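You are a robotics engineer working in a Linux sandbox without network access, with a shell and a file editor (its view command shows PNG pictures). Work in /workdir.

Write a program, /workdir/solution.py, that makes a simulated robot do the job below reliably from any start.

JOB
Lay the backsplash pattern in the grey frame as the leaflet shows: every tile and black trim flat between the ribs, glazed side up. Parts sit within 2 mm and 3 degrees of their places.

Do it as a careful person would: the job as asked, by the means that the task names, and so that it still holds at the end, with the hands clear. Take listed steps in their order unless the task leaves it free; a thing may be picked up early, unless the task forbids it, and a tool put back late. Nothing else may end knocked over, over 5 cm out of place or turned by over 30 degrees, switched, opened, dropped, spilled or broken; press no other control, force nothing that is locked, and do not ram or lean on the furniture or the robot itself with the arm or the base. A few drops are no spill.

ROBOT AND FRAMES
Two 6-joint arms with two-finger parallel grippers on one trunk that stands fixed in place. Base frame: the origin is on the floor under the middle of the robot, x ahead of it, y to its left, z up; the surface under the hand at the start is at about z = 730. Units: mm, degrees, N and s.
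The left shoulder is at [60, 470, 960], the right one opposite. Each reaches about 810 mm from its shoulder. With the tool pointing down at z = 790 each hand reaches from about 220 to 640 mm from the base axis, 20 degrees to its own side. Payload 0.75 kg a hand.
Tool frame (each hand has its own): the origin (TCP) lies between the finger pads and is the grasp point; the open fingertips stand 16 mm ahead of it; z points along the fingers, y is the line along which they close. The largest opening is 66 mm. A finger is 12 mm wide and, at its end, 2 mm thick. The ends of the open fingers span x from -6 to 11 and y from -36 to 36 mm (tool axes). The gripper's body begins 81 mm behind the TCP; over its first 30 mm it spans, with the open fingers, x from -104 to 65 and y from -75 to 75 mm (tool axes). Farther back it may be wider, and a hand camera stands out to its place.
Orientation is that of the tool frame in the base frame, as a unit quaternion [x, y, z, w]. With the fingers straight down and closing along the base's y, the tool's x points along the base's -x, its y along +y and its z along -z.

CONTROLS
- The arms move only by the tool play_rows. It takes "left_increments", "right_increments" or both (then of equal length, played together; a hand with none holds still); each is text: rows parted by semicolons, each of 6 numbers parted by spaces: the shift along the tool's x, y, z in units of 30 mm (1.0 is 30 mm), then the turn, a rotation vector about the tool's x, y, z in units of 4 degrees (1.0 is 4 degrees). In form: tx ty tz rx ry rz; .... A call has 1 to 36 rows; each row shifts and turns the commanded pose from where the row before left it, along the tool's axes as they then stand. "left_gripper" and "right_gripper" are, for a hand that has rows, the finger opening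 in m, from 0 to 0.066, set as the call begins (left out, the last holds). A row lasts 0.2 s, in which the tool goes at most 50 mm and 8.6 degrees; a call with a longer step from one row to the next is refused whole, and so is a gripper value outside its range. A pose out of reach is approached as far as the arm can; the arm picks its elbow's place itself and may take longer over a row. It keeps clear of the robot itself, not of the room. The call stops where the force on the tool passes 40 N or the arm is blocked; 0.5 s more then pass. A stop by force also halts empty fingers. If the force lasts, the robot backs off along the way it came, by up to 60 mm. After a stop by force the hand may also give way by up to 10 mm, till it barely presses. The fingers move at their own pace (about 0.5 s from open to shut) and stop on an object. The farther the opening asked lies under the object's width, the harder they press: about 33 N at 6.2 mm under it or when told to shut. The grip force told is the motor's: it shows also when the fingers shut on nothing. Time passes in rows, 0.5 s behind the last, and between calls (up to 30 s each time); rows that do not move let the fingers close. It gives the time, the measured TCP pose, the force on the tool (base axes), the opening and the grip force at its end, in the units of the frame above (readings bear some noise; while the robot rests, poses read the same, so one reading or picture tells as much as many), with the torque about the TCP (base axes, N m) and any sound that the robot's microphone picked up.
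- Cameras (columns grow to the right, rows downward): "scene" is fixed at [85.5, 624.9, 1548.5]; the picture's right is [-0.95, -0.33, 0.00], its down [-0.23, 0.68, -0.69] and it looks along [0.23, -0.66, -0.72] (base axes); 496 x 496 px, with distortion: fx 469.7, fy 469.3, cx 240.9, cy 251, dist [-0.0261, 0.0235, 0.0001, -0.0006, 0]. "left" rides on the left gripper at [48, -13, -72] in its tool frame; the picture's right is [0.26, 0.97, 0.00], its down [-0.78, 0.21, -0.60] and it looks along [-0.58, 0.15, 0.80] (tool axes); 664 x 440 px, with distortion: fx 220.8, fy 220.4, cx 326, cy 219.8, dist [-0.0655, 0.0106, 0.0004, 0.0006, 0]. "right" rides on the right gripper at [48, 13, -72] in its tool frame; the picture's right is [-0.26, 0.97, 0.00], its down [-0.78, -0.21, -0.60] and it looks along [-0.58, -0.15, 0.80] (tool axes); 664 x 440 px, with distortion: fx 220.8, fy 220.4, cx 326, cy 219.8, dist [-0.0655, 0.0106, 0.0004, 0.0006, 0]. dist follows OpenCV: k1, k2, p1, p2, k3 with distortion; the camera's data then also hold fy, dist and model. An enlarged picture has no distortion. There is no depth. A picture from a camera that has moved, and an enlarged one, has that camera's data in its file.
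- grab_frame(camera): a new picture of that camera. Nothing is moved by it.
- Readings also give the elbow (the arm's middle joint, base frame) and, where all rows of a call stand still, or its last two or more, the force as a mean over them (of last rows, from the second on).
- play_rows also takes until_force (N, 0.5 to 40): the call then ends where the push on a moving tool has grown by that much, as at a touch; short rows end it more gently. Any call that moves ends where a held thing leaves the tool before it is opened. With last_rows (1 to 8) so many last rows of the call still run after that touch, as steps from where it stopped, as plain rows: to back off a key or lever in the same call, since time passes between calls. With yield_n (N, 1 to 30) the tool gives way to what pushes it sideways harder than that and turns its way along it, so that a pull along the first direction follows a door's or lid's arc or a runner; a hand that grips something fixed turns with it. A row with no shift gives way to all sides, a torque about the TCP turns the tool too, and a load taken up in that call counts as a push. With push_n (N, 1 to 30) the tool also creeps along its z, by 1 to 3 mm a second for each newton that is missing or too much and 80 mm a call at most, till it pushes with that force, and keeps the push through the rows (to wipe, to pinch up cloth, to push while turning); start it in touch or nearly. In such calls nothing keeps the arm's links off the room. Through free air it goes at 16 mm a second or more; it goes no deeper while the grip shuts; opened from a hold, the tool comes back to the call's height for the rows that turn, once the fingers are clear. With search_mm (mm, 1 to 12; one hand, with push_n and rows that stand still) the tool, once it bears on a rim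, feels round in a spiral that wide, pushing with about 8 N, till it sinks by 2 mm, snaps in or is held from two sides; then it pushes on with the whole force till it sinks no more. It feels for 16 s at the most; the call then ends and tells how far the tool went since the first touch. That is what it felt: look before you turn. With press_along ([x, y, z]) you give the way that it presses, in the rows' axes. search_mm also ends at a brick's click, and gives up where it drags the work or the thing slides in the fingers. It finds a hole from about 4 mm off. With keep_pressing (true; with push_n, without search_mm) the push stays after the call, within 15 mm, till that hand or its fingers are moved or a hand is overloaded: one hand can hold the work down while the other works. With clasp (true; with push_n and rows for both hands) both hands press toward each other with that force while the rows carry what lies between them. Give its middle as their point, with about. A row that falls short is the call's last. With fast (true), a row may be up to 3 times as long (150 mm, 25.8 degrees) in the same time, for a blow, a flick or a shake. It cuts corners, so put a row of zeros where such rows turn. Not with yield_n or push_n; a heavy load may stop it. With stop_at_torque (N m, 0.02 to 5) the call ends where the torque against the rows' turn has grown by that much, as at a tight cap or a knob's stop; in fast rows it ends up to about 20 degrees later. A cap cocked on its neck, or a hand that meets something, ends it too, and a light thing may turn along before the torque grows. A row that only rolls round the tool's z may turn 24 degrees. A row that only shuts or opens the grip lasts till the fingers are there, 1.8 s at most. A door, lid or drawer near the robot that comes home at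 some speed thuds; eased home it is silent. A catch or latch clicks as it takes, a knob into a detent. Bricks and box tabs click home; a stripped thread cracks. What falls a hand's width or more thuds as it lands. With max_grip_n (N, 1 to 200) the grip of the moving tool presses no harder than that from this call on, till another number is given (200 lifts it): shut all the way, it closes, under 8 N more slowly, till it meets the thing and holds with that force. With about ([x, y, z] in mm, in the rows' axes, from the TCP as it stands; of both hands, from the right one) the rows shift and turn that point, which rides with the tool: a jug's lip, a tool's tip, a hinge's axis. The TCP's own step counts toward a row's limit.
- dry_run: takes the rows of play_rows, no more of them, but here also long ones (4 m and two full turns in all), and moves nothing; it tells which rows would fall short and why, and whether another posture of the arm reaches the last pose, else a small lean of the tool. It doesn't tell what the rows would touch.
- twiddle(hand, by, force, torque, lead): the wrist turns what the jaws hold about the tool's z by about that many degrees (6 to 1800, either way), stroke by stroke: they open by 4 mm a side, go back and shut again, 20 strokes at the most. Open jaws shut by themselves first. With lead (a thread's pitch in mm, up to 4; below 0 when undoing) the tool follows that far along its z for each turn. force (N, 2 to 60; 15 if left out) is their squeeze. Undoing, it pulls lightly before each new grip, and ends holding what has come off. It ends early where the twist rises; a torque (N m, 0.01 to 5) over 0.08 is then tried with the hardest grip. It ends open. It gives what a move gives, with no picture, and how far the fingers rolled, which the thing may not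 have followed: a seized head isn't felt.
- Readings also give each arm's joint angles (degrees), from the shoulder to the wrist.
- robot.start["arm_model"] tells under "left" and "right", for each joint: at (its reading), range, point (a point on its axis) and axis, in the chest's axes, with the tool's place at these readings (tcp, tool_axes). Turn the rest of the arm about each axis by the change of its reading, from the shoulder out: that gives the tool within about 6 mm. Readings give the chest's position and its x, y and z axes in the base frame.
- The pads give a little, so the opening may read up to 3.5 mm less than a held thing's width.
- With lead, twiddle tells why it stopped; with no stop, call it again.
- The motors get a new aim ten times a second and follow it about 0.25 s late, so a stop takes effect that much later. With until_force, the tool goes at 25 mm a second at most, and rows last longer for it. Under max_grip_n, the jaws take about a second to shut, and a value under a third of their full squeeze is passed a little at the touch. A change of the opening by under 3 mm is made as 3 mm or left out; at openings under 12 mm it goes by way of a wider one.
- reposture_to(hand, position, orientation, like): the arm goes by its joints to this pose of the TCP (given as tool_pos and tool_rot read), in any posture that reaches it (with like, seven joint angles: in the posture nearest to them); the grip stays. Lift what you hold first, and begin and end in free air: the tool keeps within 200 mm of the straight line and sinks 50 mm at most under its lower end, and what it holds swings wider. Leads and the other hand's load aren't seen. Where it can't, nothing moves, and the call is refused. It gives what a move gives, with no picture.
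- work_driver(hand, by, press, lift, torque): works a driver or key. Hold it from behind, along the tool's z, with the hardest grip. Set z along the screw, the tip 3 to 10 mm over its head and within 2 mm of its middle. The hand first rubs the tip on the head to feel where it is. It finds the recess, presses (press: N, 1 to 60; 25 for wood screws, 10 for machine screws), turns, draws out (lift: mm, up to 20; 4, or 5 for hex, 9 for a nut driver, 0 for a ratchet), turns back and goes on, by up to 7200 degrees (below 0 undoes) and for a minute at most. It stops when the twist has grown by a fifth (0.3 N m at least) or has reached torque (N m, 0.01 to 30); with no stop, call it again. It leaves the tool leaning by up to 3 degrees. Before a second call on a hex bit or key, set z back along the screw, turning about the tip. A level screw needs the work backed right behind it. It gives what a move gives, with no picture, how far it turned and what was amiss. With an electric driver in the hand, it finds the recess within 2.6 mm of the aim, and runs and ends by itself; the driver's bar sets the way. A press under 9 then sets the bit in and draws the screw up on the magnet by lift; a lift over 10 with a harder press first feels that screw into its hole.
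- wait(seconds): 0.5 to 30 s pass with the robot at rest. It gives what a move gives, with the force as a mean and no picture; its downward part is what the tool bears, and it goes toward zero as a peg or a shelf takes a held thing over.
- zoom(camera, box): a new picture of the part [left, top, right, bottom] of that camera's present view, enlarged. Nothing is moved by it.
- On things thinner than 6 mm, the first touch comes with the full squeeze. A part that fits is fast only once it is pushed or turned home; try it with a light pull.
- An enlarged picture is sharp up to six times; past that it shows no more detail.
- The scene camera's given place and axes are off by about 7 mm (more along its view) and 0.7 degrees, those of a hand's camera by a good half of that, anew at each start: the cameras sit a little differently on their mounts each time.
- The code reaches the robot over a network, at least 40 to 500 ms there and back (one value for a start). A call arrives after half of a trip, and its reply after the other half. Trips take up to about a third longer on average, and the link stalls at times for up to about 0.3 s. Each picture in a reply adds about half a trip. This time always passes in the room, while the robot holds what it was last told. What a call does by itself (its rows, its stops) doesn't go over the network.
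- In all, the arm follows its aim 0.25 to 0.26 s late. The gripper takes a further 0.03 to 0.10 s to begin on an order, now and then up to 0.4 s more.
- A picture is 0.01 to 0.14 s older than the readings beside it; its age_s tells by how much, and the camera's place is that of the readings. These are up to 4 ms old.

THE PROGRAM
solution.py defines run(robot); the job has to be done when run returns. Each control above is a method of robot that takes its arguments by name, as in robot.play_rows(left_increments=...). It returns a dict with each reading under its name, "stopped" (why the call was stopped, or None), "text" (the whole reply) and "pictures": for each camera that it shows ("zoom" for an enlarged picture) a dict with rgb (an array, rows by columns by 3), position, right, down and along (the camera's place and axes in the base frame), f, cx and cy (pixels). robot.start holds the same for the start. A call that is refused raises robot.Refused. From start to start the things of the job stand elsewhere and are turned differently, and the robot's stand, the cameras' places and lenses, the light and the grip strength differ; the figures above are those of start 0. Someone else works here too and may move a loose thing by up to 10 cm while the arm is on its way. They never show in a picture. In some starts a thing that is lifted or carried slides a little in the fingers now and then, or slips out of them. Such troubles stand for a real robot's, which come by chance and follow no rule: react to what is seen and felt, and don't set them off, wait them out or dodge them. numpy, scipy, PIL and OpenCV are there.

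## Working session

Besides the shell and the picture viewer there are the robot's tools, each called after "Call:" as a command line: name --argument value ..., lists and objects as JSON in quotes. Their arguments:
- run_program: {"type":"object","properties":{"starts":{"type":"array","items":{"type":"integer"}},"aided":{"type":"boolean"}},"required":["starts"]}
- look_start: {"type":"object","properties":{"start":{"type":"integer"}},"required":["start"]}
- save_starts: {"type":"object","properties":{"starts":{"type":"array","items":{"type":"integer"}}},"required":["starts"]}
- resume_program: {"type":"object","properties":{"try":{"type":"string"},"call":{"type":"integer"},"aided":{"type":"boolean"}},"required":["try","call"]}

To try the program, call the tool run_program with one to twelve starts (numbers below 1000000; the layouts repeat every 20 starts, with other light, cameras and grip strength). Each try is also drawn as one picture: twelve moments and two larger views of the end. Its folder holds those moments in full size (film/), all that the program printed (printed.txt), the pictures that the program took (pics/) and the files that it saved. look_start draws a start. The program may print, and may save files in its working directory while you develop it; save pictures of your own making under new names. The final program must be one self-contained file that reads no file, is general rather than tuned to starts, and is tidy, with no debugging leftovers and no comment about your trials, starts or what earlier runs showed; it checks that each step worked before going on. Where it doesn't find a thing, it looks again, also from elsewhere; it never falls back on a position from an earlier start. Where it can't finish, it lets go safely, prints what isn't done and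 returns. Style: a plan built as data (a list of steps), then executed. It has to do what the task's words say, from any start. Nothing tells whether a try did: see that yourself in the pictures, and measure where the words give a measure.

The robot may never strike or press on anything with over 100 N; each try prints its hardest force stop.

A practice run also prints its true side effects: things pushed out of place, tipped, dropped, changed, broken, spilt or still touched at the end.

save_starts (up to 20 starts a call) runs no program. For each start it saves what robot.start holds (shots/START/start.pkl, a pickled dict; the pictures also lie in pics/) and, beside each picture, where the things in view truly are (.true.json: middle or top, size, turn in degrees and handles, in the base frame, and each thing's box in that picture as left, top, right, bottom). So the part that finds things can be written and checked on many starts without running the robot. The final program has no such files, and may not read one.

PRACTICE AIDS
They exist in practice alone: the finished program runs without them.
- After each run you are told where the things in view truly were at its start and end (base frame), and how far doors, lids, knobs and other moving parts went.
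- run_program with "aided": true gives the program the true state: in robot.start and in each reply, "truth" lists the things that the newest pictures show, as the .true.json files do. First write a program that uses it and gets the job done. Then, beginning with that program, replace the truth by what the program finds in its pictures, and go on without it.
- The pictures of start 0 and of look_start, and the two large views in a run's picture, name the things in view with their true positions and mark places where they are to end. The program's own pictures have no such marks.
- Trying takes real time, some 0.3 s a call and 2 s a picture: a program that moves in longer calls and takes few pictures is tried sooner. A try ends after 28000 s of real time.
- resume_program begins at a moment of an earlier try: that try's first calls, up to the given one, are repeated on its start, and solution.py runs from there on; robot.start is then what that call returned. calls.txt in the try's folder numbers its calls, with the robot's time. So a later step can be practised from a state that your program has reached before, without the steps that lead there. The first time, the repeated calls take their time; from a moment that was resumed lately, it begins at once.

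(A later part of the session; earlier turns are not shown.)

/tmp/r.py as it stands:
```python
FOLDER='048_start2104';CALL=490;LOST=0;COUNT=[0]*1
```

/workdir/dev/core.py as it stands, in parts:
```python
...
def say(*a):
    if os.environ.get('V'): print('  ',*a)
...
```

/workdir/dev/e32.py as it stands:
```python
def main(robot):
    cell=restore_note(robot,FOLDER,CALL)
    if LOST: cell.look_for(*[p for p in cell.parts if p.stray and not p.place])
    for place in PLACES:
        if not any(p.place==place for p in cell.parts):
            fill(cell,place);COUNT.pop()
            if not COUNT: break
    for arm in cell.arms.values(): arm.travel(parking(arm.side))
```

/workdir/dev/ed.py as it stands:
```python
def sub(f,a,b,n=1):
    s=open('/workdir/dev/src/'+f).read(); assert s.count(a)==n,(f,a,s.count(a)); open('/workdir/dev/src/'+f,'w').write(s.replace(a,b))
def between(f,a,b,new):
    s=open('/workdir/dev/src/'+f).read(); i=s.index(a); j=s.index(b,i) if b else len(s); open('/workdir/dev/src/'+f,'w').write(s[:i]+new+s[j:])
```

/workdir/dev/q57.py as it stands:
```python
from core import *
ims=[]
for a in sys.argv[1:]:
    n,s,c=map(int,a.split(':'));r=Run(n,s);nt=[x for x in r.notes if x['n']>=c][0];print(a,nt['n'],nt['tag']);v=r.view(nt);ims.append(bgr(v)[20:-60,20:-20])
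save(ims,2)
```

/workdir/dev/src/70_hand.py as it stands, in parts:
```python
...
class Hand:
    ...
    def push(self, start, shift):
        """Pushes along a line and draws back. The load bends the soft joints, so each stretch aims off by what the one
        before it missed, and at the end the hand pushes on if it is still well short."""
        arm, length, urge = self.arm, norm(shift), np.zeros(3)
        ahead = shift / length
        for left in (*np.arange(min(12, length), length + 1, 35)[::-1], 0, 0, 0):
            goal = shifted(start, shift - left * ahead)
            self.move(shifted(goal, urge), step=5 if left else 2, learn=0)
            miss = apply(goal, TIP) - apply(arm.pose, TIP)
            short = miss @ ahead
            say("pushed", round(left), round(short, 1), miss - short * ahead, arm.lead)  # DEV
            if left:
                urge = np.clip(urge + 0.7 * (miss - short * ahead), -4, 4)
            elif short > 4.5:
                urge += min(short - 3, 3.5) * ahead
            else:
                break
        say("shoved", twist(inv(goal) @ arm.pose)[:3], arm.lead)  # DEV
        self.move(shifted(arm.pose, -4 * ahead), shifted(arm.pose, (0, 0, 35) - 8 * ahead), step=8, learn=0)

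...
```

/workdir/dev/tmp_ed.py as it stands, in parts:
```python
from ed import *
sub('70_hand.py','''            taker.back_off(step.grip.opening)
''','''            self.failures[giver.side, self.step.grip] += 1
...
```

```bash
cd /workdir/dev; cp -r src src_old16; python3 - <<'E'
from ed import *
sub('70_hand.py','''        before it missed, and at the end the hand pushes on if it is still well short."""''','''        before it missed, and at the end the hand pushes on if it is on the line but still well short."""''')
sub('70_hand.py','''[::-1], 0, 0, 0):''','''[::-1], 0, 0):''')
sub('70_hand.py','''            short = miss @ ahead
            say("pushed", round(left), round(short, 1), miss - short * ahead, arm.lead)  # DEV
            if left:
                urge = np.clip(urge + 0.7 * (miss - short * ahead), -4, 4)
            elif short > 4.5:
                urge += min(short - 3, 3.5) * ahead
''','''            short = miss @ ahead
            off_line = miss - short * ahead
            say("pushed", round(left), round(short, 1), off_line, arm.lead)  # DEV
            if left:
                urge = np.clip(urge + 0.7 * off_line, -4, 4)
            elif short > 6 and norm(off_line) < 4:
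                urge += 3 * ahead
''')
E
cat q117.py; cat src/60_cell.py
```

```text
from core import *
def state(run,st,n=None):
    log,notes=pickle.load(open(f'/workdir/runs/{run:03d}_start{st}/log.pkl','rb'))
    notes=[x for x in notes if n is None or x['n']<=n];arms=[]
    for h in SIDES:
        a=Arm(FakeRobot(shot(0)),h);a.offsets=[x for x in notes if x['side']==h][-1]['off'];arms.append(a)
    return arms,notes[-1]['frame'],parts_of(notes[-1])
if __name__=='__main__':
  arms,F,P=state(47,2097)
  print(twist(F),[a.offsets for a in arms])
  pl=Planner(arms,F,F,P,Counter());part=next(p for p in P if p.kind==('blue','square'))
  for k in range(6):
    place=PLACES[k];print(place.name,(F@place.pose)[:2,3],[[(w[1].lean,round(w[0])) for w in pl.ways_in(a,part,place)] for a in arms])
  place=PLACES[3]
  for a in arms:
    out=[]
    for c,e in pl.entries(part,place):
        for g in laying_grips(part)[-1:]:
            t=F@e.pose(part,(*e.slack,0))@g.tool;j=a.joints_for(t);w=norm(t[:3,3]-HAND*t[:3,2]-shoulder(a.side))
            out.append((w,e.toward,e.roll,round(heading(e.seat)),j.round(1),a.joints_for(raised(t,32)).round(1),pl.headroom(apply(t,HAND_UNDERSIDE)).round(1)))
    for o in sorted(out,key=first)[:6]: print(a.side,*o)

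# ---------------------------------------------------------------- looking

FLOOR_SPOTS = box_corners(np.arange(-1.5, 2) * GRID, np.arange(-2.5, 3) * GRID, (0,))
# The views for the calibration: the arm, the point of the frame, the distance and the hand's yaw. The first comes
# again at the end, which shows whether the frame has stayed where it was.
CALIBRATION_VIEWS = [(side, (x, y * sign, 0), distance, yaw * sign) for side, sign in SIDES.items()
                     for x, y, distance, yaw in ((-40, 40, 200, -10), (-20, 70, 170, -70), (-60, 20, 150, 10))]
CALIBRATION_VIEWS += CALIBRATION_VIEWS[:1]
# Where the cameras look for loose parts, from the frame's middle: first the likely spots, then the whole board.
LIKELY_SPOTS = [(-110, 340), (-60, 250), (30, 330), (-170, -40), (-110, -340), (-60, -230), (10, -360)]
BOARD_SPOTS = list(itertools.product((-180, -60, 60), range(-420, 421, 105)))
# How far a seated part's corners may seem to be from their places: along, across and in height. A close look tells
# the height well, and what lies flat on the floor there is within the play of the ribs.
AT_A_GLANCE, SEATED_TILE, SEATED_TRIM = (PLAY + 0.9, PLAY + 0.9, 2.4), (4.0, 4.0, 2.4), (10.0, 4.0, 2.8)


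def seat_tolerance(part):
    return SEATED_TRIM if part.is_trim else SEATED_TILE


class Failure(Exception):
    """A step that did not work."""


class Cell:
    """The robot, and what it knows about the frame and the parts."""

    def __init__(self, robot):
        self.robot = robot
        self.arms = {side: Arm(robot, side) for side in SIDES}
        self.calibration = Calibration(self.arms)
        self.parts = []
        self.board = None

    @property
    def frame(self):
        return self.calibration.frame

    @property
    def laid(self):
        return [part for part in self.parts if part.place]

    @property
    def missing(self):
        return Counter(place.kind for place in PLACES) - Counter(part.kind for part in self.parts)

    def others(self, part):
        return [other for other in self.parts if other is not part]

    def look(self, arm, tag=""):
        view = View(arm, self.robot.grab_frame(camera=arm.side)["pictures"][arm.side])
        snap(self, arm, tag)  # DEV
        return view

    def travel(self, arm, goal, **options):
        stopped = arm.travel(goal, **options)
        if stopped:
            raise Failure(f"the {arm.side} arm stopped on its way: {stopped}")

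    def use(self, side):
        """This arm, with the other one out of its way. If that one is stopped, it tries again from higher up."""
        for other in self.arms.values():
            spot = parking(other.side)
            if other.side != side and norm((other.pose - spot)[:3, 3]) > 30 and other.travel(spot):
                self.travel(other, spot)
        return self.arms[side]

    def look_at(self, target, distance, yaws=(0,), side=None, slant=0):
        """A picture of this point, by the given or else the nearer arm; None if neither can get a view of it."""
        for arm in sorted(self.arms.values(), key=lambda arm: (arm.side != side, norm(target - shoulder(arm.side)))):
            pose = viewpoint(arm, target, distance, yaws, slant)
            if pose is not None and not self.use(arm.side).travel(pose, opening=FULL_OPENING):
                return self.look(arm, "at")
        return None

    def see_frame(self, view, doubt=0.0):
        """The frame's pose in this picture, which also corrects the calibration. None if the frame is not where
        it is expected, or not within about doubt of there."""
        if view is None:
            return None
        pose, prior = self.calibration.expect(view)
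        fit = fit_frame(view, pose, prior + spread(doubt, doubt, 0, 0, 0, doubt / 5), self.parts)
        say("frame", view.arm.side, fit.agreeing, fit.visible, "moved", twist(inv(pose) @ fit.pose))  # DEV
        surprise = np.abs(twist(inv(pose) @ fit.pose)[[0, 1, 5]])
        excess = (surprise - 3 * np.sqrt(np.diag(prior)[[0, 1, 5]])).max()
        tolerated = np.inf if doubt else 0 if norm(pose[:3, 3]) > 330 else 10 if fit.support > 0.8 else 3
        if fit.support < 0.65 or fit.agreeing < 60 or excess > tolerated:
            return None
        if excess > 0:
            self.calibration.loosen(norm(surprise[:2]), surprise[2])
        self.calibration.update(view, fit)
        for part in self.laid:
            part.pose = self.frame @ part.seat
        return inv(view.from_base) @ fit.pose

    def find_frame(self):
        """Searches for the frame from high above, in case it has been moved."""
        for spot in ((-20, 0, 0), (-20, 90, 0), (-20, -90, 0), (-100, 0, 0)):
            if self.see_frame(self.look_at(apply(self.frame, spot), 300), doubt=50) is not None:
                return
        raise Failure("the frame is not to be found")

    def measure(self, view, frame, part, doubt):
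        """Corrects a part's pose by a picture, against the frame's pose in it if that is known. Returns the doubt
        that is left, or None if the picture does not show the part."""
        correction = np.eye(4) if frame is None else frame @ inv(self.frame)
        fit = view and locate(view, part, doubt, self.others(part), view.from_base @ correction)
        if fit is None:
            return None
        view_error = spread(0.4, 0.4, 0.3, 0.1, 0.1, 0.1) * (1 if frame is not None else 16)
        return inv(inv(doubt) + fit.information / 4) + view_error

    def inspect(self, part, doubt, side=None, slants=(15, 50)):
        """Measures a part from close by, from above and aslant. Returns the doubt that is left."""
        left = None
        for slant in slants:
            view = self.look_at(part.pose[:3, 3], 120 + 0.22 * part.size[0], part.view_yaws, side, slant)
            now = self.measure(view, self.see_frame(view), part, doubt if left is None else left)
            left = left if now is None else now
        if left is None:
            raise Failure("the part is not where it should be")
        return left

    def confirm_seat(self, part, place, doubt, tolerance):
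        """Whether the part, as measured, lies flat in its place. If so, it counts as laid."""
        seat = part.nearest_turn(self.frame @ place.pose)
        say("SEAT", place.name, np.abs(part.offsets_from(seat)).max(0), twist(inv(seat) @ part.pose), np.sqrt(np.diag(doubt)), truth(self, part, place.pose))  # DEV
        if part.fallen or np.any(np.abs(part.offsets_from(seat)) > tolerance):
            return False
        error = twist(inv(seat) @ part.pose)
        x, y, *_, yaw = error - doubt[:, 2:5] @ np.linalg.solve(doubt[2:5, 2:5], error[2:5])
        part.pose = seat @ motion(*np.clip((x, y), -PLAY, PLAY), rz=yaw)
        part.place, part.seat = place, inv(self.frame) @ part.pose
        return True

    def check_seat(self, part, place, view=None, side=None, along=0.0):
        """Looks whether a part lies flat in its place; if it does not, the part's pose is known afterwards.
        A tile may be cleared by a picture at hand, the more readily if it has been seen flat there before. The part
        may be off by about so much along its length."""
        doubt = spread(3 + along, 3, 2.5, 0.1, 0.9, 1.2) if part.is_trim else spread(2 + along, 2, 2, 3, 3, 2)
        glance = spread(1.5, 1.5, 0.5, 0.5, 0.4, 2) if part.place else doubt
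        part.place = None
        frame, expected = self.see_frame(view), part.pose
        left = None if frame is None else self.measure(view, frame, part, glance)
        if left is not None and max(left[0, 0], left[1, 1]) < 2.5 and self.confirm_seat(part, place, left, AT_A_GLANCE):
            return True
        part.pose = expected
        left = self.inspect(part, doubt, side)
        return self.confirm_seat(part, place, left, seat_tolerance(part))

    def is_filled(self, place):
        """Whether a part is laid in this place. One that has slipped out of the fingers straight into it counts."""
        for part in self.parts:
            if part.kind == place.kind and not part.place:
                if np.all(np.abs(part.offsets_from(self.frame @ place.pose)) <= seat_tolerance(part)):
                    with suppress(Failure):
                        self.check_seat(part, place)
        return any(part.place == place for part in self.parts)

    def calibrate_by(self, side, spot, distance, yaw):
        view = self.look_at(apply(self.frame, spot), distance, (yaw,), side)
        seen = self.see_frame(view) is not None
        if seen and view.arm.grey is None:
            floor = view.project(apply(view.from_base @ self.frame, FLOOR_SPOTS))
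            view.arm.grey = np.median(view.at(view.rgb, floor[~view.at(view.covered(), floor)]), 0)
        return seen

    def calibrate(self):
        """Finds the frame, and from its ribs how the arms and their cameras truly stand."""
        views = [View(arm, self.robot.start["pictures"][side]) for side, arm in self.arms.items()]
        for arm, at_start in zip(self.arms.values(), views):
            arm.reposture(parking(arm.side))
            fits = [locate_fingers(view, level) for view in (at_start, self.look(arm)) for level in (85, 125)]
            arm.mount_error = twist(camera_mount(arm.side) @ max(fits, key=lambda fit: fit.support).pose)
            say("fingers", arm.mount_error, [round(fit.support, 2) for fit in fits])  # DEV
        seen = inv(views[0].from_base) @ fit_frame(views[0], *self.calibration.expect(views[0]), []).pose
        self.calibration.frame_state[:2] = seen[:2, 3]
        self.calibration.doubt_all(20)
        for _ in range(4):
            if all(self.calibrate_by(*view) for view in CALIBRATION_VIEWS):
                return self.locate_board(views[0])
            self.calibration.doubt_all(20)
            self.find_frame()
        raise Failure("the views of the frame do not agree")

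    def locate_board(self, first_view):
        """The board lies round the spot where the frame stood in the first picture; it may have been moved since."""
        fits = [fit_frame(first_view, first_view.from_base @ self.frame, spread(shift, shift, 2, 1, 1, shift / 6), [])
                for shift in (8, 50)]
        stood = inv(first_view.from_base) @ max(fits, key=lambda fit: fit.support).pose
        self.board = motion(*stood[:2, 3], FLOOR_Z)
        say("board", self.board[:2, 3], "frame", self.frame[:2, 3], [round(fit.support, 2) for fit in fits])  # DEV

    def discover(self, view, stray):
        """Takes note of those missing parts that lie in this picture: the ones that stand on the bare board or, after
        a close look, strays in any position."""
        for fallen, shape, colour in itertools.product(range(1 + stray), SIZES, GLAZES):
            blank = Part(colour, shape, None, fallen, stray)
            for part in guesses(view, blank, self.frame, self.board, self.parts) if blank.kind in self.missing else ():
                if part.kind not in self.missing:
                    break
                doubt = bed(part, self.frame, self.parts)
                fit = locate(view, part, doubt, self.parts, view.from_base)
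                on_bare_board = part.pose[2, 3] < BOARD_Z + part.size[2] + 3 and tilt(part.pose) < 3
                if fit and (stray or on_bare_board) and is_new(view, part, fit, self.frame, self.parts):
                    with suppress(Failure):
                        if stray:
                            self.inspect(part, doubt)
                        say("   found", part.colour, part.shape, part.fallen, twist(part.pose))  # DEV
                        self.parts.append(part)

    def survey(self, lost=None):
        """Looks over the board until every part is accounted for, first of all where this one was lost."""
        spots = [apply(self.frame, (*spot, 0)) for spot in LIKELY_SPOTS + BOARD_SPOTS]
        looks = []
        if lost:
            near = np.array([*lost.pose[:2, 3], FLOOR_Z])
            spots.sort(key=lambda spot: norm(spot - near))
            looks = [(near, distance, lost.view_yaws, None, slant) for distance, slant in ((240, 0), (300, 20))]
        for number, look in enumerate(looks + [(spot, 330, yaws) for yaws in ((0,), (90, -90)) for spot in spots]):
            view = self.missing and self.look_at(*look)
            if view:
                self.discover(view, stray=bool(lost or self.laid) or number >= len(LIKELY_SPOTS))
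        say("survey missing", dict(self.missing), len(self.parts))  # DEV

    def look_for(self, *parts):
        """Forgets where these parts were, and finds the frame and all that is missing anew."""
        self.parts = [part for part in self.parts if part not in parts]
        self.find_frame()
        self.survey(*parts[-1:])
```

```bash
cd /workdir/dev; sed -n 640,1225p /workdir/runs/053_start2144/dbg.txt | grep -v "locate\|frame \(left\|right\)" | cut -c1-200; cat q57.py >/dev/null; python3 q57.py 53:2144:1023 53:2144:1030 53:2144:1496 53:2144:1498 53:2144:1504 53:2144:1549
```

```text
   survey missing {('black', 'short trim'): 1} 19
   STEP left trim put_down right 35/0/-25/11.0 call 922 
   part 129 129 moved [-1.14 -0.36  0.   -0.    0.03  0.14] 3.0
   part 136 136 moved [-0.51  0.17  0.02 -0.    0.03 -0.02] 2.0
   grasp miss [ 0.64 -1.53  0.25  0.19  0.43 -0.17]
   held 59 59 moved [ 0.44  0.24  0.01 -0.02  0.45  0.23] 13.2
   held 58 59 moved [-0.01 -0.06  0.01 -0.09  0.05 -0.03] 13.2
   STEP left trim lay left 8/0/-30/6.5 call 940 (array([ 1, -1]), 12, 0, (18.0))
   part 149 152 moved [ 2.52  2.45 -0.08 -0.    0.03  0.07] 498.0
   part 146 149 moved [ 0.01  0.04  0.15 -0.    0.05  0.02] 597.0
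   grasp miss [-1.45 -0.22 -0.18  0.02 -0.04 -0.27]
   held 105 112 moved [-0.26  0.01 -0.08  0.03  0.06 -0.08] 13.2
   held 90 102 moved [-2.24 -0.11 -0.52 -0.01  3.69  0.06] 13.2
   gap above [14.04  0.11 13.41]
   gap landed [13.58 -1.22 13.74] [-0.28 -1.54 -0.38] [ 0.62  1.42 -0.18 -0.89  0.27  0.09]
   gap across [  9.48 -10.34  10.24] [ -9.37 -14.32  13.98  11.09   0.29  -0.12] [ 0.41  0.78 -0.57 -0.46  0.39 -0.16]
   gap across [  8.92 -10.37   9.94] [ -8.97 -14.3   13.67  10.98  -0.18  -0.14] [ 0.31  1.19 -1.31 -0.8   1.16  0.07]
   gap across [  8.16 -10.07   9.12] [ -8.18 -14.08  12.86  11.2   -0.07   0.  ] [ 0.15  0.99 -1.12 -0.94  0.95  0.08]
   held 105 108 moved [ 0.87  0.1   0.28  0.01 -0.17 -0.35] 13.2
   gap above [15.72  0.48 11.53]
   gap landed [14.87 -1.69 11.59] [-0.16 -1.38 -0.79] [ 0.72  1.48  0.19 -0.95  0.37  0.19]
   gap across [11.88 -9.65  8.64] [-11.76 -13.75  12.39  11.42   0.26  -0.38] [ 0.52  1.08 -0.8  -0.65  0.94  0.1 ]
   gap across [11.94 -9.55  7.81] [-11.76 -13.74  11.57  11.66   0.37  -0.47] [ 0.43  1.11 -0.84 -0.76  0.75 -0.07]
   gap across [13.1  -9.25  6.48] [-12.83 -13.47  10.25  11.75   0.71  -0.23] [ 0.31  1.07 -1.   -0.6   0.61 -0.02]
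left trim: the part is not where it should be
      found black short trim 0 [542.13 232.39 787.79   0.07  -0.09   0.15]
      found black short trim 1 [ 542.13  250.98  792.46   -0.01    0.   -179.86]
   survey missing {} 20
   STEP left trim stand_up left 0/-15/-25/6.0 call 1008 
   part 55 135 moved [-0.   -5.2   0.01 -0.   -0.   -0.3 ] 0.0
left trim: the part is no longer where it was seen
      found black short trim -1 [ 555.52  242.17  771.89    0.19   -0.   -179.74]
   survey missing {} 20
   STEP left trim clear_away left 0/0/0/11.0 call 1023 
   part 115 119 moved [ 8.16 -3.15  0.38  0.   -0.04 -0.35] 16.0
   part 106 109 moved [-1.43  0.09 -0.09 -0.    0.01  0.01] 18.0
   grasp miss [-0.65  0.5  -0.14 -0.13  0.25 -0.64]
   held 91 95 moved [-2.67 -0.14 -0.52 -0.08  2.39  0.08] 13.5
   held 95 95 moved [-0.9  -0.04 -0.26 -0.11 -0.23  0.01] 13.5
   survey missing {('black', 'short trim'): 1} 19
   STEP left trim lay left 0/0/0/6.5 call 1212 (array([ 1, -1]), 12, 0, (18.0))
   part 117 117 moved [-2.02 -1.25 -0.02 -0.    0.03  0.28] 18.0
   part 115 115 moved [-0.17 -0.03  0.04 -0.    0.02 -0.02] 17.0
   grasp miss [-2.27  0.42 -0.72  0.18 -0.49 -0.05]
   held 96 96 moved [ 0.32 -0.06  0.07  0.12  0.21  0.1 ] 13.5
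   held 92 94 moved [ 0.11  0.09  0.01  0.11 -0.04  0.02] 13.5
   gap above [17.75 -0.13 12.89]
   gap landed [17.1  -2.13 11.62] [-0.66 -1.44 -0.45] [ 0.86  1.17 -0.47 -0.34  0.42  0.13]
   gap across [11.58 -7.65  9.91] [-11.44 -11.72  13.66  11.34   0.39  -0.09] [ 0.17  0.34 -1.16 -0.24  0.93  0.08]
   gap across [12.39 -9.75  8.6 ] [-12.29 -13.82  12.35  11.34   0.27  -0.09] [ 0.29  0.53 -1.6  -0.29  1.26  0.26]
   gap across [ 12.17 -10.18   8.36] [-11.92 -14.3   12.12  11.46   0.73   0.04] [ 0.13  0.09 -0.81 -0.14  0.48  0.1 ]
   held 92 94 moved [ 1.18  0.03  0.23  0.07 -0.39  0.05] 13.5
   gap above [14.93 -0.31 11.99]
   gap landed [11.9  -3.67 10.28] [-0.84 -1.91 -0.17] [ 0.59  0.5  -0.02 -0.26  0.57  0.1 ]
   gap across [14.67 -7.32  8.92] [-14.44 -11.49  12.68  11.63   0.69   0.24] [ 0.15  0.58 -1.53 -0.32  1.    0.42]
   gap across [14.12 -9.76  7.59] [-13.91 -13.89  11.35  11.51   0.57   0.02] [ 0.19  0.49 -1.4  -0.3   1.13  0.23]
   gap across [14.79 -9.86  7.34] [-14.44 -13.99  11.1   11.51   1.03   0.14] [ 0.    0.36 -1.22 -0.08  0.71  0.07]
   SEAT left trim [17.54 12.27  3.2 ] [-17.47  11.74   0.85  -0.01   1.43  -0.32] [7.01 0.94 2.38 0.14 0.81 0.32] 
   STEP left trim lay left 0/0/0/6.5 call 1257 (array([ 1, -1]), 12, 0, (18.0))
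   part 52 117 moved [-2.81 -0.82 -0.13 -0.    0.01  0.41] 1.0
left trim: the part is no longer where it was seen
      found black short trim 0 [540.72 232.2  788.07   0.06  -0.07   0.17]
      found black short trim -1 [543.63 250.15 792.32   0.     0.06   0.04]
   survey missing {} 20
   STEP left trim stand_up left 0/-20/-25/6.0 call 1274 
   part 0 129 moved [ 0.  0.  0.  0.  0. -0.] 0.0
left trim: the part is no longer where it was seen
      found black short trim 1 [ 564.38  236.44  783.09   -0.15    0.01 -179.98]
   survey missing {} 20
   STEP left trim shove left 0/0/22.0/8.0 call 1369 -32
   grasp miss [-0.59 -1.92  0.96  0.27  0.19  0.19]
   aside -0.0
   pushed 12 13.2 [ 3.25  0.   -1.07] [ 1.28 -1.7  -0.53  0.03  0.59  0.51]
   pushed 0 3.8 [-2.85 -0.    2.08] [ 0.29 -1.97 -0.49  0.05  0.59  0.03]
   shoved [-3.75  2.75  2.07] [ 0.29 -1.97 -0.49  0.05  0.59  0.03]
left trim: the part is not where it should be
      found black short trim 1 [534.06 302.05 754.77   0.02   0.07   7.03]
   survey missing {} 20
   STEP left trim lay left 0/0/-30/6.5 call 1392 (array([ 1, -1]), 12, 0, (18.0))
   part 87 150 moved [ 1.03  6.73  0.45 -0.   -0.05 -0.26] 315.0
   part 85 144 moved [ 2.16  0.35  0.03 -0.   -0.04 -0.03] 10.0
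   grasp miss [-1.12  0.   -0.11  0.04 -0.23  0.07]
left trim: the fingers did not get hold of the part
      found black short trim -1 [557.06 269.26 755.95  -0.     0.     0.24]
   survey missing {} 20
   STEP left trim stand_up left 0/0/-25/6.0 call 1417 
   part 134 136 moved [ 0.61  0.59 -0.09 -0.   -0.03 -0.26] 10.0
   part 129 132 moved [ 0.19  0.17 -0.32 -0.   -0.06 -0.  ] 8.0
   grasp miss [-0.09 -0.87  0.78  0.08  0.01 -0.21]
   held 116 123 moved [-0.47  0.42 -0.16 -0.   -0.34 -0.44] 20.2
   held 121 126 moved [-0.22  0.02 -0.09 -0.17 -0.16  0.02] 20.2
   taker miss [ 0.26 -1.06 -0.25  0.54  0.42 -0.33] False
   taker 13.5 20.2
   held 38 43 moved [ 0.    0.64 -0.01  0.02  0.03 -0.99] 13.5
   held 44 44 moved [ 0.   -0.14  0.02 -0.01  0.21  0.05] 13.5
   STEP left trim put_down right 35/0/-25/11.0 call 1443 
   part 132 132 moved [ 0.13 -1.05  0.37 -0.    0.06 -0.24] 3.0
   part 136 136 moved [-0.35  0.21  0.44 -0.    0.08 -0.04] 2.0
   grasp miss [ 0.69  0.93  0.43 -0.23  0.3  -0.4 ]
   held 60 60 moved [ 0.76 -0.24  0.09 -0.27  0.35 -0.65] 13.5
   held 61 61 moved [-0.07 -0.11  0.03 -0.22  0.11 -0.08] 13.5
   STEP left trim lay left 8/0/-30/6.5 call 1459 (array([ 1, -1]), 12, 0, (18.0))
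   part 150 152 moved [ 3.56 -0.73  0.12 -0.   -0.02 -0.27] 436.0
   part 134 136 moved [-0.1  -0.07  0.13 -0.    0.03 -0.01] 5.0
   grasp miss [-0.35 -0.29  0.86  0.03 -0.22 -0.14]
   held 111 116 moved [-0.2   0.22 -0.05 -0.01  0.19  0.21] 13.2
   held 100 115 moved [-0.17  0.03 -0.06 -0.01 -0.09  0.  ] 13.2
   gap above [18.11  3.69  7.88]
   gap landed [17.68  3.72  1.39] [-0.01 -0.13 -0.  ] [ 0.12 -0.69 -0.16  0.06  0.29  0.3 ]
   gap across [15.27  0.46  0.5 ] [-14.76  -3.74   4.26  11.71   1.54   0.55] [-0.42 -0.42 -1.53 -0.09  0.97  0.19]
   SEAT left trim [14.18  1.68  5.26] [-14.07  -0.81   2.68  -0.     1.56   0.53] [0.51 0.49 0.35 0.17 0.2  0.22] 
   STEP left trim shove left 20/0/-106.5/11.0 call 1482 18.32121868702245
   grasp miss [ 0.03  1.29  0.81 -0.28  0.03 -0.14]
   aside 1.6620131771083582
   pushed 12 -1.0 [-0.44  4.15 -1.13] [ 0.47 -0.56 -0.92 -0.61  0.46  1.05]
   pushed 0 0.8 [-0.77  7.56 -0.88] [ 1.09 -0.66 -0.58 -0.1   0.03  0.56]
   shoved [-0.12 -7.47 -0.9 ] [ 1.09 -0.66 -0.58 -0.1   0.03  0.56]
53:2144:1023 1023 at
53:2144:1030 1033 lifted
53:2144:1496 1496 at
53:2144:1498 1498 at
53:2144:1504 1504 pick
53:2144:1549 1550 at
```

View /workdir/v/a.png

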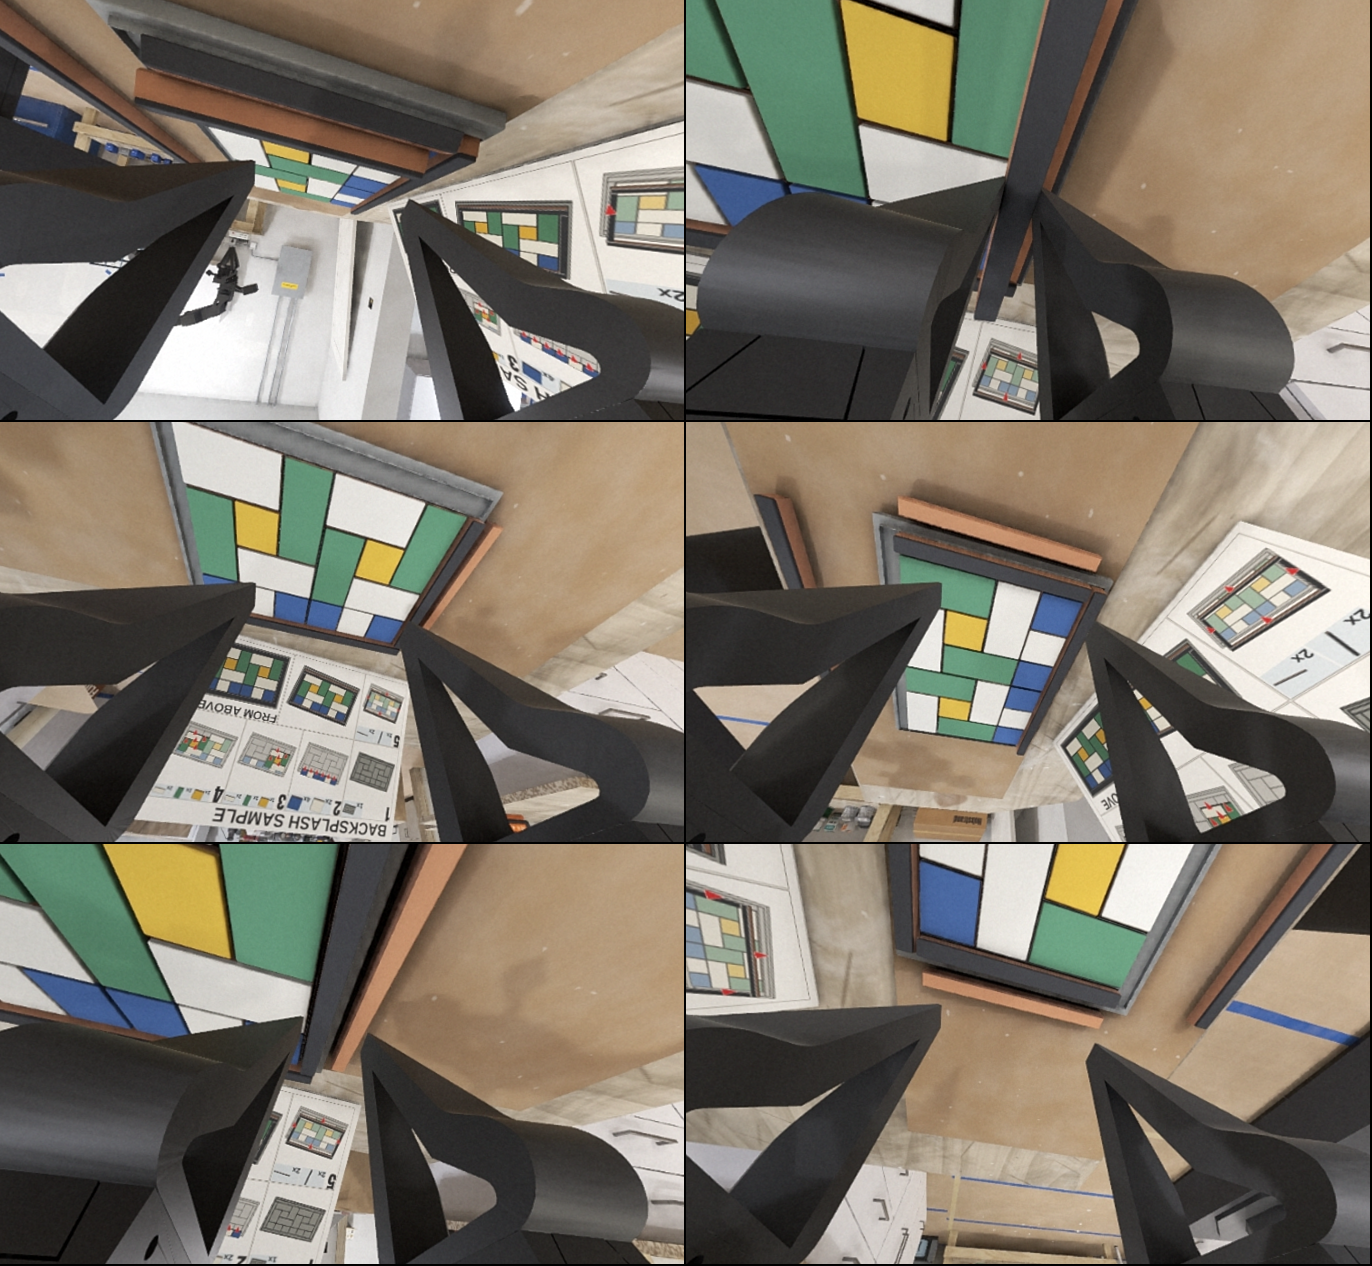

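```bash
cd /workdir/dev; cat src/40_world.py src/45_parts.py; grep -n "fallen" src/*.py | grep -v "^src/4[05]" | cut -c1-170
```

```text
# ---------------------------------------------------------------- the frame and the parts

def rib_lines():
    """The ribs' crests in the frame, in pieces one grid step long, and the four outer ribs."""
    pieces = set()
    for place in itertools.chain(*LEAFLET[:3]):
        length, width, _ = SIZES[place.shape]
        for start, end in rectangle(length + 3, width + 3):
            ends = apply(place.pose, np.linspace(start, end, 1 + round(norm(np.subtract(end, start)) / GRID)))
            ends = [(round(x), round(y), RIB_HEIGHT) for x, y, _ in ends]
            pieces.update(tuple(sorted(pair)) for pair in zip(ends, ends[1:]))
    return sorted(pieces) + rectangle(*OUTER_RIBS, RIB_HEIGHT)


RIB_POINTS, RIB_DIRECTIONS = sample_lines(rib_lines(), 4.0, 3.0)


def over_frame(frame, points):
    return np.all(np.abs(apply(inv(frame), points)[..., :2]) < np.divide(FRAME_SIZE, 2), axis=-1)



def on_board(board, points, margin=0.0):
    """Whether points lie over the board, whose pose is that of the frame at first. Beyond its far end stands the
    leaflet, with tiles pictured on it. The margin keeps away from the other three edges."""
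    ahead, aside = np.moveaxis((points - board[:3, 3])[..., :2], -1, 0)
    return (margin - BOARD_BEHIND < ahead) & (ahead < BOARD_AHEAD) & (np.abs(aside) < BOARD_ASIDE - 3 * margin)




@dataclass(eq=False)
class Part:
    """A tile or trim. Its pose has the origin in the middle of the upper face and x along the long side. A trim that
    has fallen over has its glaze toward y (fallen is 1) or away from it (-1); a fallen tile has it underneath. A stray
    part has left the spot where it lay at first. A laid part has a place, and a seat: its pose in the frame."""
    colour: str
    shape: str
    pose: np.ndarray
    fallen: int = 0
    stray: bool = False
    place: Place = None
    seat: np.ndarray = None

    @property
    def kind(self):
        return self.colour, self.shape

    @property
    def face(self):
        return "clay" if self.fallen else self.colour

    @property
    def size(self):
        length, width, height = SIZES[self.shape]
        return np.array((length, height, width) if self.fallen and self.is_trim else (length, width, height))

    @property
    def is_trim(self):
        return "trim" in self.shape

    @property
    def turns(self):
        """The turns after which it has the same outline."""
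        return (0, 90, 180, 270) if self.shape == "square" else (0, 180)

    @property
    def view_yaws(self):
        """The hand's yaws for a picture of all of it: a trim lies across the picture."""
        return [wrap(heading(self.pose) + turn) for turn in (90, -90)] if self.is_trim else [0]

    def contains(self, points, grow=0.0):
        inside = apply(inv(self.pose), points) + (0, 0, self.size[2] / 2)
        return np.all(np.abs(inside) < self.size / 2 + grow, axis=-1)

    def spans(self, points, grow=0.0):
        """Which of the points lie above or below it."""
        return np.all(np.abs(apply(inv(self.pose), points)[..., :2]) < self.size[:2] / 2 + grow, axis=-1)

    def blocks(self, eye, points):
        """Which of the points it hides from the eye."""
        start, ends = (apply(inv(self.pose), p) + (0, 0, self.size[2] / 2) for p in (eye, points))
        half = self.size / 2 + (2.0, 2.0, 0.3)
        crossings = (np.array([-half, half])[:, None] - start) / (ends - start + 1e-9)
        return crossings.min(0).max(1) < np.minimum(crossings.max(0).min(1), 1.0)

    def corners(self, grow=0.0):
        length, width = self.size[:2] / 2 + grow
        return box_corners((-length, length), (-width, width), (0, -self.size[2]))

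    def grid(self, grow=0.0, z=0.0):
        """Points all over its upper face, or a level parallel to it."""
        return box_corners(*(np.linspace(-half, half, int(half / 4) + 2) for half in self.size[:2] / 2 + grow), (z,))

    def solid(self, view, grow=2.0):
        """Its corners in the camera's frame."""
        return apply(view.from_base @ self.pose, self.corners(grow))

    def nearest_turn(self, pose):
        """That turn of the pose which is nearest to its own."""
        turned = (pose @ motion(rz=turn) for turn in self.turns)
        return min(turned, key=lambda pose: abs(heading(inv(pose) @ self.pose)))

    def offsets_from(self, pose):
        """How far its upper corners lie from where they would at that pose: along, across and in height."""
        corners = self.corners()[::2]
        return apply(inv(self.nearest_turn(pose)) @ self.pose, corners) - corners


GLAZE_DEPTH, GLAZE_RADIUS, GLAZE_INSET, CLAY_INSET = 2.7, 1.5, 0.1, 0.8
# Lightnesses at which black glaze may part from the shadows beside it.
SHADOW_LEVELS = (-0.7, -0.9)


def outline(part, eye):
    """Points on the outline of the rounded glaze, or of a fallen part's clay, as seen from this point, and the
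    outline's directions."""
    points, directions = sample_lines(rectangle(*part.size[:2]), 3.0 if part.is_trim else 2.0, 2.5, 14)
    outward, up = np.cross(directions, (0, 0, 1)), np.array([0.0, 0.0, 1.0])
    facing = (((eye - points) * outward).sum(1) > 0)[:, None]
    if part.fallen and not part.is_trim:
        return points - CLAY_INSET * outward - facing * (part.size[2] - GLAZE_DEPTH) * up, directions
    if part.fallen:
        glazed = outward[:, 1:2] * part.fallen > 0.5
        return points - np.where(glazed, GLAZE_DEPTH * outward, facing * part.size[2] * up), directions
    centres = points - GLAZE_RADIUS * (outward + up)
    across = np.cross(directions, eye - centres)
    across /= norm(across, axis=1)[:, None]
    return np.where(facing, points - GLAZE_DEPTH * up - GLAZE_INSET * outward,
                    centres + GLAZE_RADIUS * across), directions


def glaze_response(profiles):
    """A drop in contrast with the glaze just inside it and, preferably, none outside."""
    contrast, likeness = np.moveaxis(profiles, -1, 0)
    inside = np.max([np.roll(likeness, k, axis=1) for k in (3, 4, 5, 6)], 0)
    outside = np.min([np.roll(likeness, -k, axis=1) for k in (3, 4, 5, 6)], 0)
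    return -gaussian_filter1d(contrast, 1.6, axis=1, order=1) * inside * (1 - 0.5 * outside)


def visible_edges(part, eye):
    """The part's edges as seen from this point: for each colour that they bound, points and directions. White glaze
    fades into the shade on a tile's side, and black into the shadow at a trim's ends: there the clay is taken."""
    points, directions = outline(part, eye)
    (length, width, height), side = part.size, int(np.sign(eye[1]))
    if part.face == "white":
        facing = (np.cross(directions, (0, 0, 1)) * (eye - points)).sum(1) > 0.003 * eye @ eye
        return [("shaded white" if part.place else "white", points[~facing], directions[~facing]),
                ("clay", points[facing], -directions[facing])]
    if part.face != "black" or abs(eye[1]) < 0.27 * eye[2] + width / 2:
        return [(part.face, points, directions)]
    levels = -GLAZE_DEPTH, RIB_HEIGHT - height
    ends = [[(end * (length / 2 - CLAY_INSET), side * width / 2, z) for z in levels[::end * side]]
            for end in (1, -1) if end * eye[0] < length / 2]
    lengthwise = np.abs(directions[:, 0]) > 0.5
    return [("black", points[lengthwise], directions[lengthwise]), ("clay", *sample_lines(ends, 0.7, 2.0))]


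def part_edges(view, part, pose, hidden, others=(), into=np.eye(4)):
    """The edges of a part at about this pose in the camera, as those of a model in which it has the pose into."""
    camera = inv(view.from_base)
    for colour, points, directions in visible_edges(part, inv(pose)[:3, 3]):
        in_base, shown = apply(camera @ pose, points), np.ones(len(points), bool)
        for other in others:
            if other is not part:
                shown &= ~other.blocks(camera[:3, 3], in_base)
        yield Edges(apply(into, points[shown]), directions[shown] @ into[:3, :3].T, view.glaze(colour),
                    glaze_response, hidden)


def fit_part(view, part, pose, prior, others):
    """The part's pose in the camera, from a guess with this covariance. Against others of its colour it has no edge,
    except where it lies on them and shows its side."""
    alike, eye = [other for other in others if other.face == part.face], inv(pose)[:3, 3]
    beside = [other for other in alike if other.pose[2, 3] > part.pose[2, 3] - 6]
    plain = cv2.erode(np.uint8(view.glaze(part.face)[..., 1] > 0.5), np.ones((7, 7), np.uint8)) > 0
    behind, near = (view.covered([other.solid(view, 0.0) for other in group], margin=1) for group in (alike, beside))
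    hidden = behind & plain | near | view.covered()
    points, directions = (values[::2] for values in outline(part, eye))
    outward = np.cross(directions, eye - points) * 2.5 / view.focal
    glaze = (view.glaze(part.face)[..., 1] - 0.5) * ~hidden
    rim = np.vstack([points - outward, points + outward]), np.repeat([1.0, -0.8], len(points))
    stages = [(width, [(blurred(glaze, blur), *rim)]) for width, blur in ((1, 5), (0.5, 3), (0.25, 2), (0.1, 1.5))]
    fits = []
    for start, first_reaches in ((pose, (5, 4)), (search(view, pose, prior, stages, count=400), (10, 6))):
        for reaches in (first_reaches, (4, 3, 2)):
            edges = list(part_edges(view, part, start, hidden, others))
            fit = fit_edges(view, start, prior, edges, reaches, pose, swell=0.7 if part.is_trim else 0.01)
            start = fit.pose
        fits.append(fit)
    return max(fits, key=lambda fit: fit.agreeing)


def likeness_along(view, part, pose, colour, y, z=0.0):
    """How like this colour the picture is along a line that runs the length of the part."""
    line = np.linspace((-0.45 * part.size[0], y, z), (0.45 * part.size[0], y, z), 30)
    return view.at(view.glaze(colour)[..., 1], view.project(apply(pose, line))).mean()


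def locate(view, part, doubt, others, from_base):
    """Corrects a part's pose by a picture, and finds out on which side a fallen trim has its glaze. Returns the
    fit, or None if the part is not there."""
    options = []
    for side in (1, -1) if part.fallen and part.is_trim else (part.fallen,):
        fit = fit_part(view, replace(part, fallen=side), from_base @ part.pose, doubt, others)
        line = (part.colour, side * (part.size[1] - GLAZE_DEPTH) / 2) if part.is_trim else (part.face, 0.0)
        glaze = likeness_along(view, part, fit.pose, *line)
        options.append((fit.support + 2 * glaze, fit, side, glaze))
    _, fit, side, glaze = max(options, key=first)
    say("locate", part.shape, [(round(a, 2), f.agreeing, f.visible, s) for a, f, s, _ in options], twist(inv(from_base @ part.pose) @ fit.pose))  # DEV
    if fit.support < 0.6 or fit.agreeing < 25 or glaze < 0.2 and norm(fit.pose[:3, 3]) < 230:
        return None
    part.pose, part.fallen = inv(from_base) @ fit.pose, side
    return fit


def bed(part, frame, others):
    """Puts a guessed part level on what lies under it. Returns the doubt about that pose."""
    spots = apply(part.pose, part.grid(-2))
    on_frame = frame[2, 3] + RIB_HEIGHT * (np.arange(len(spots)) % 2)
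    levels = np.where(over_frame(frame, spots), on_frame, BOARD_Z)
    for other in others:
        levels = np.where(other.spans(spots, 1.5), np.maximum(levels, other.pose[2, 3]), levels)
    span = np.ptp(levels)
    part.pose = motion(*part.pose[:2, 3], levels.max() - span / 3 + part.size[2], rz=heading(part.pose))
    pitch, roll = 0.15 + 0.6 * np.degrees(span / part.size[:2])
    return spread(25 if part.is_trim and part.stray else 5, 5, 0.5 + span / 3, 0.1 if part.is_trim else roll, pitch, 4)


def guesses(view, blank, frame, board, known):
    """Parts like the blank that could explain patches of its colour in this picture which no known part does. All
    parts show clay, but only on their sides. A tile that lies on its own colour gives itself away by its side, which
    is a blemish on the tiles under it."""
    camera, (length, width, _) = inv(view.from_base), blank.size
    fringe = cv2.dilate(view.covered().astype(np.uint8), np.ones((5, 5), np.uint8)) > 0
    alike = [part for part in known if blank.face in (part.face, "clay")]
    faces = view.covered([part.solid(view, 2.5 if blank.fallen else -3.0)[::2]
                          for part in alike if part.place and not part.is_trim], margin=0)
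    explained = view.covered([part.solid(view) for part in alike]) & ~(faces & (blank.face == "clay"))
    like = view.glaze(blank.face)[..., 1] > 0.5
    upright_tile = not (blank.is_trim or blank.fallen)
    patches, blemishes = opened(like & ~explained, 3), opened(faces & ~like & ~fringe & upright_tile, 2)
    scores = np.where(patches, 1.0, np.where(explained & (like | blank.is_trim), 0.0, -1.0))
    masks = [opened(patches & (view.hues[..., 2] < level), 3) for level in SHADOW_LEVELS if blank.face == "black"]
    for pixels in itertools.chain(*map(contours, [patches | blemishes, *masks])):
        rays = np.c_[(pixels - view.centre) / view.focal, np.ones(len(pixels))] @ camera[:3, :3].T
        cut_off = view.at(fringe, pixels).any() and not (blank.stray and blank.is_trim)
        if len(pixels) < 30 or cut_off or rays[:, 2].max() > -0.4:
            continue
        part = replace(blank, pose=motion(z=FLOOR_Z))
        for _ in range(2):
            rim = (camera[:2, 3] + rays[:, :2] * (part.pose[2, 3] - camera[2, 3]) / rays[:, 2:]).astype(np.float32)
            middle, sides, yaw = cv2.minAreaRect(rim)
            part.pose = motion(*middle, part.pose[2, 3], rz=yaw + 90 * (sides[0] < sides[1]))
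            bed(part, frame, known)
        share = cv2.contourArea(rim) / (length * width)
        least, most = 0.03 if upright_tile else 0.2, 2.0 if blank.fallen else 1.4
        if (not least < share < most or max(sides) > 1.15 * np.hypot(length, width)
                or not (on_board(board, part.pose[:3, 3]) or over_frame(frame, part.pose[:3, 3]))):
            continue
        if share < 0.8 or max(sides) < 0.92 * length:
            flanks = sample_lines(rectangle(length, width, -6.0), 3.0, 1.0)[0]
            stages = [(narrow, [(blurred(scores, 0.5 + 2 * narrow), part.grid(-2), 1.0),
                                (blurred(blemishes, 0.5 + 3 * narrow), flanks, 1.0)]) for narrow in (1, 0.4, 0.15)]
            along, across, turn = (length / 4, width / 4, 2) if part.is_trim else (20, 20, 50)
            doubt = spread(along, across, 0.1, 0.1, 0.1, turn)
            part.pose = camera @ search(view, view.from_base @ part.pose, doubt, stages)
        yield part


def has_its_length(view, part, pose):
    """Whether a long trim shows more of its face than a short one has, or a short one is seen to end at both ends."""
    def seen(start, end, like):
        pixels = view.project(apply(pose, np.linspace((start, 0, 0), (end, 0, 0), 60)))
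        return np.mean(((view.at(view.glaze(part.face)[..., 1], pixels) > 0.5) == like) & ~view.at(hidden, pixels))

    half, hidden = part.size[0] / 2, view.covered()
    if part.shape == "long trim":
        return seen(-half, half, True) > 0.68
    return min(seen(end * (half + 10), end * (half + 55), False) for end in (1, -1)) > 0.3


def is_new(view, part, fit, frame, known):
    """Whether the fit shows a part that is not known yet. The frame's shaded rim, or the glaze of a trim that lies on
    its side, can pass for an upright trim: a true one has clay on its near side and none beyond it."""
    near, half_width = np.sign(inv(fit.pose)[1, 3]), part.size[1] / 2
    clay_beyond, clay_below = (likeness_along(view, part, fit.pose, "clay", *spot)
                               for spot in ((-near * (half_width + 6), 0), (near * half_width, -10)))
    underside = apply(part.pose, part.grid(-2, -part.size[2]))
    by_the_rim = part.stray and over_frame(frame, apply(part.pose, part.grid(15))).any()
    return (fit.support > 0.78 and fit.agreeing > 0.35 * len(outline(part, np.ones(3))[0])
            and np.mean(over_frame(frame, underside) & (underside[:, 2] < FLOOR_Z - 7)) < 0.1
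            and not any(other.spans(apply(part.pose, part.grid()), 3).mean() > 0.75
                        for other in known if other.colour == part.colour)
            and (not part.is_trim or has_its_length(view, part, fit.pose))
            and not (part.face == "black" and (clay_beyond > 0.5 or by_the_rim and clay_below < 0.3)))
src/50_plan.py:18:# Where one hand holds a fallen part out to the other, and at which headings.
src/50_plan.py:87:    offsets = (-aside,) if part.fallen else (0, aside, -aside)
src/50_plan.py:88:    depths = (8.0, 5.0, 3.5) if not part.is_trim else (6.0,) if part.fallen else (11.0, 6.5)
src/50_plan.py:141:    """The pose of a fallen part's glazed face in that of its upper face."""
src/50_plan.py:144:        return motion(0, part.fallen * width / 2, -height / 2, rx=-90 * part.fallen)
src/50_plan.py:149:    """Poses in which this hand may hold a fallen part out to the other: rolled so that the glaze faces it."""
src/50_plan.py:152:        turns = [motion(rx=-35 * sign) @ motion(rz=180 * (part.fallen == sign))]
src/50_plan.py:226:        return cheapest({(step.grip.lean, step.grip.roll, step.grip.offset, part.fallen and step.turn): step
src/50_plan.py:335:        """Steps that hold a fallen part out to the other hand, which takes it by its sides and puts it down."""
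src/50_plan.py:336:        standing, steps = replace(part, fallen=0), []
src/50_plan.py:342:                held = replace(part, fallen=-part.fallen if fetch.turn == 180 else part.fallen)
src/50_plan.py:371:        if (part.fallen or np.any(np.abs(offsets) > ((150, 6, 12) if part.is_trim else (9, 9, 9)))
src/50_plan.py:415:        upright = [part for part in parts if not part.fallen]
src/60_cell.py:129:        if part.fallen or np.any(np.abs(part.offsets_from(seat)) > tolerance):
src/60_cell.py:198:        for fallen, shape, colour in itertools.product(range(1 + stray), SIZES, GLAZES):
src/60_cell.py:199:            blank = Part(colour, shape, None, fallen, stray)
src/60_cell.py:210:                        say("   found", part.colour, part.shape, part.fallen, twist(part.pose))  # DEV
src/70_hand.py:17:        part.fallen *= -1 if self.step.turn == 180 else 1
src/70_hand.py:163:        """Holds a fallen part out to the other hand, which takes it by its sides and puts it down glaze up."""
src/70_hand.py:183:        self.arm, self.step, part.pose, part.fallen = taker, step, upright, 0
src/70_hand.py:184:        part.fallen = step.part.fallen  # DEV
```

```bash
cd /workdir/dev; cat rn.sh; cat mk.sh; ls e4*.py; sed -n 1,60p e40.py 2>/dev/null
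```

```text
#!/bin/sh
# ./rn.sh FOLDER CALL LOST COUNT : go on from the picture taken at that call
cd /workdir/dev; echo "FOLDER='$1';CALL=$2;LOST=$3;COUNT=[0]*$4" > /tmp/r.py; ./mk.sh /tmp/r.py e32.py
#!/bin/sh
# dev build: sources + harness + experiment
cd /workdir/dev; cat src/[0-9]*.py dbg.py "$@" > ../solution.py; python3 -c "import ast;ast.parse(open('../solution.py').read())"
e4.py
e40.py
e41.py
def main(robot):
    import pickle
    start=dict(robot.start)
    if 'left_tool_pos' not in start: start=dict(robot.wait(seconds=0.5))
    start['pictures']={h:robot.grab_frame(camera=h)['pictures'][h] for h in SIDES};robot.start=start
    cell=Cell(robot)
    for h,arm in cell.arms.items():
        arm.travel(parking(h));arm.reposture(parking(h));v=cell.look(arm)
        arm.mount_error=twist(camera_mount(h)@max([locate_fingers(v,l) for l in (85,125)],key=lambda f:f.support).pose)
        arm.grey=np.array(GREY[h],float)
    cell.calibration.frame_state[:2]=FRAME;cell.calibration.doubt_all(8);cell.board=cell.frame
    for pl in PLACES[:LAID]: cell.parts.append(Part(pl.colour,pl.shape,cell.frame@pl.pose,0,True,pl,pl.pose))
    for v in CALIBRATION_VIEWS: print(cell.calibrate_by(*v))
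    cell.survey()
    for place in PLACES[LAID:LAID+COUNT]: fill(cell,place)
    for arm in cell.arms.values(): arm.travel(parking(arm.side))
```

```bash
cd /workdir/dev; cat e32.py; ./rn.sh 053_start2144 736 '[]' 3; tail -5 ../solution.py
```

```text
def main(robot):
    cell=restore_note(robot,FOLDER,CALL)
    if LOST: cell.look_for(*[p for p in cell.parts if p.stray and not p.place])
    for place in PLACES:
        if not any(p.place==place for p in cell.parts):
            fill(cell,place);COUNT.pop()
            if not COUNT: break
    for arm in cell.arms.values(): arm.travel(parking(arm.side))
    for place in PLACES:
        if not any(p.place==place for p in cell.parts):
            fill(cell,place);COUNT.pop()
            if not COUNT: break
    for arm in cell.arms.values(): arm.travel(parking(arm.side))
```

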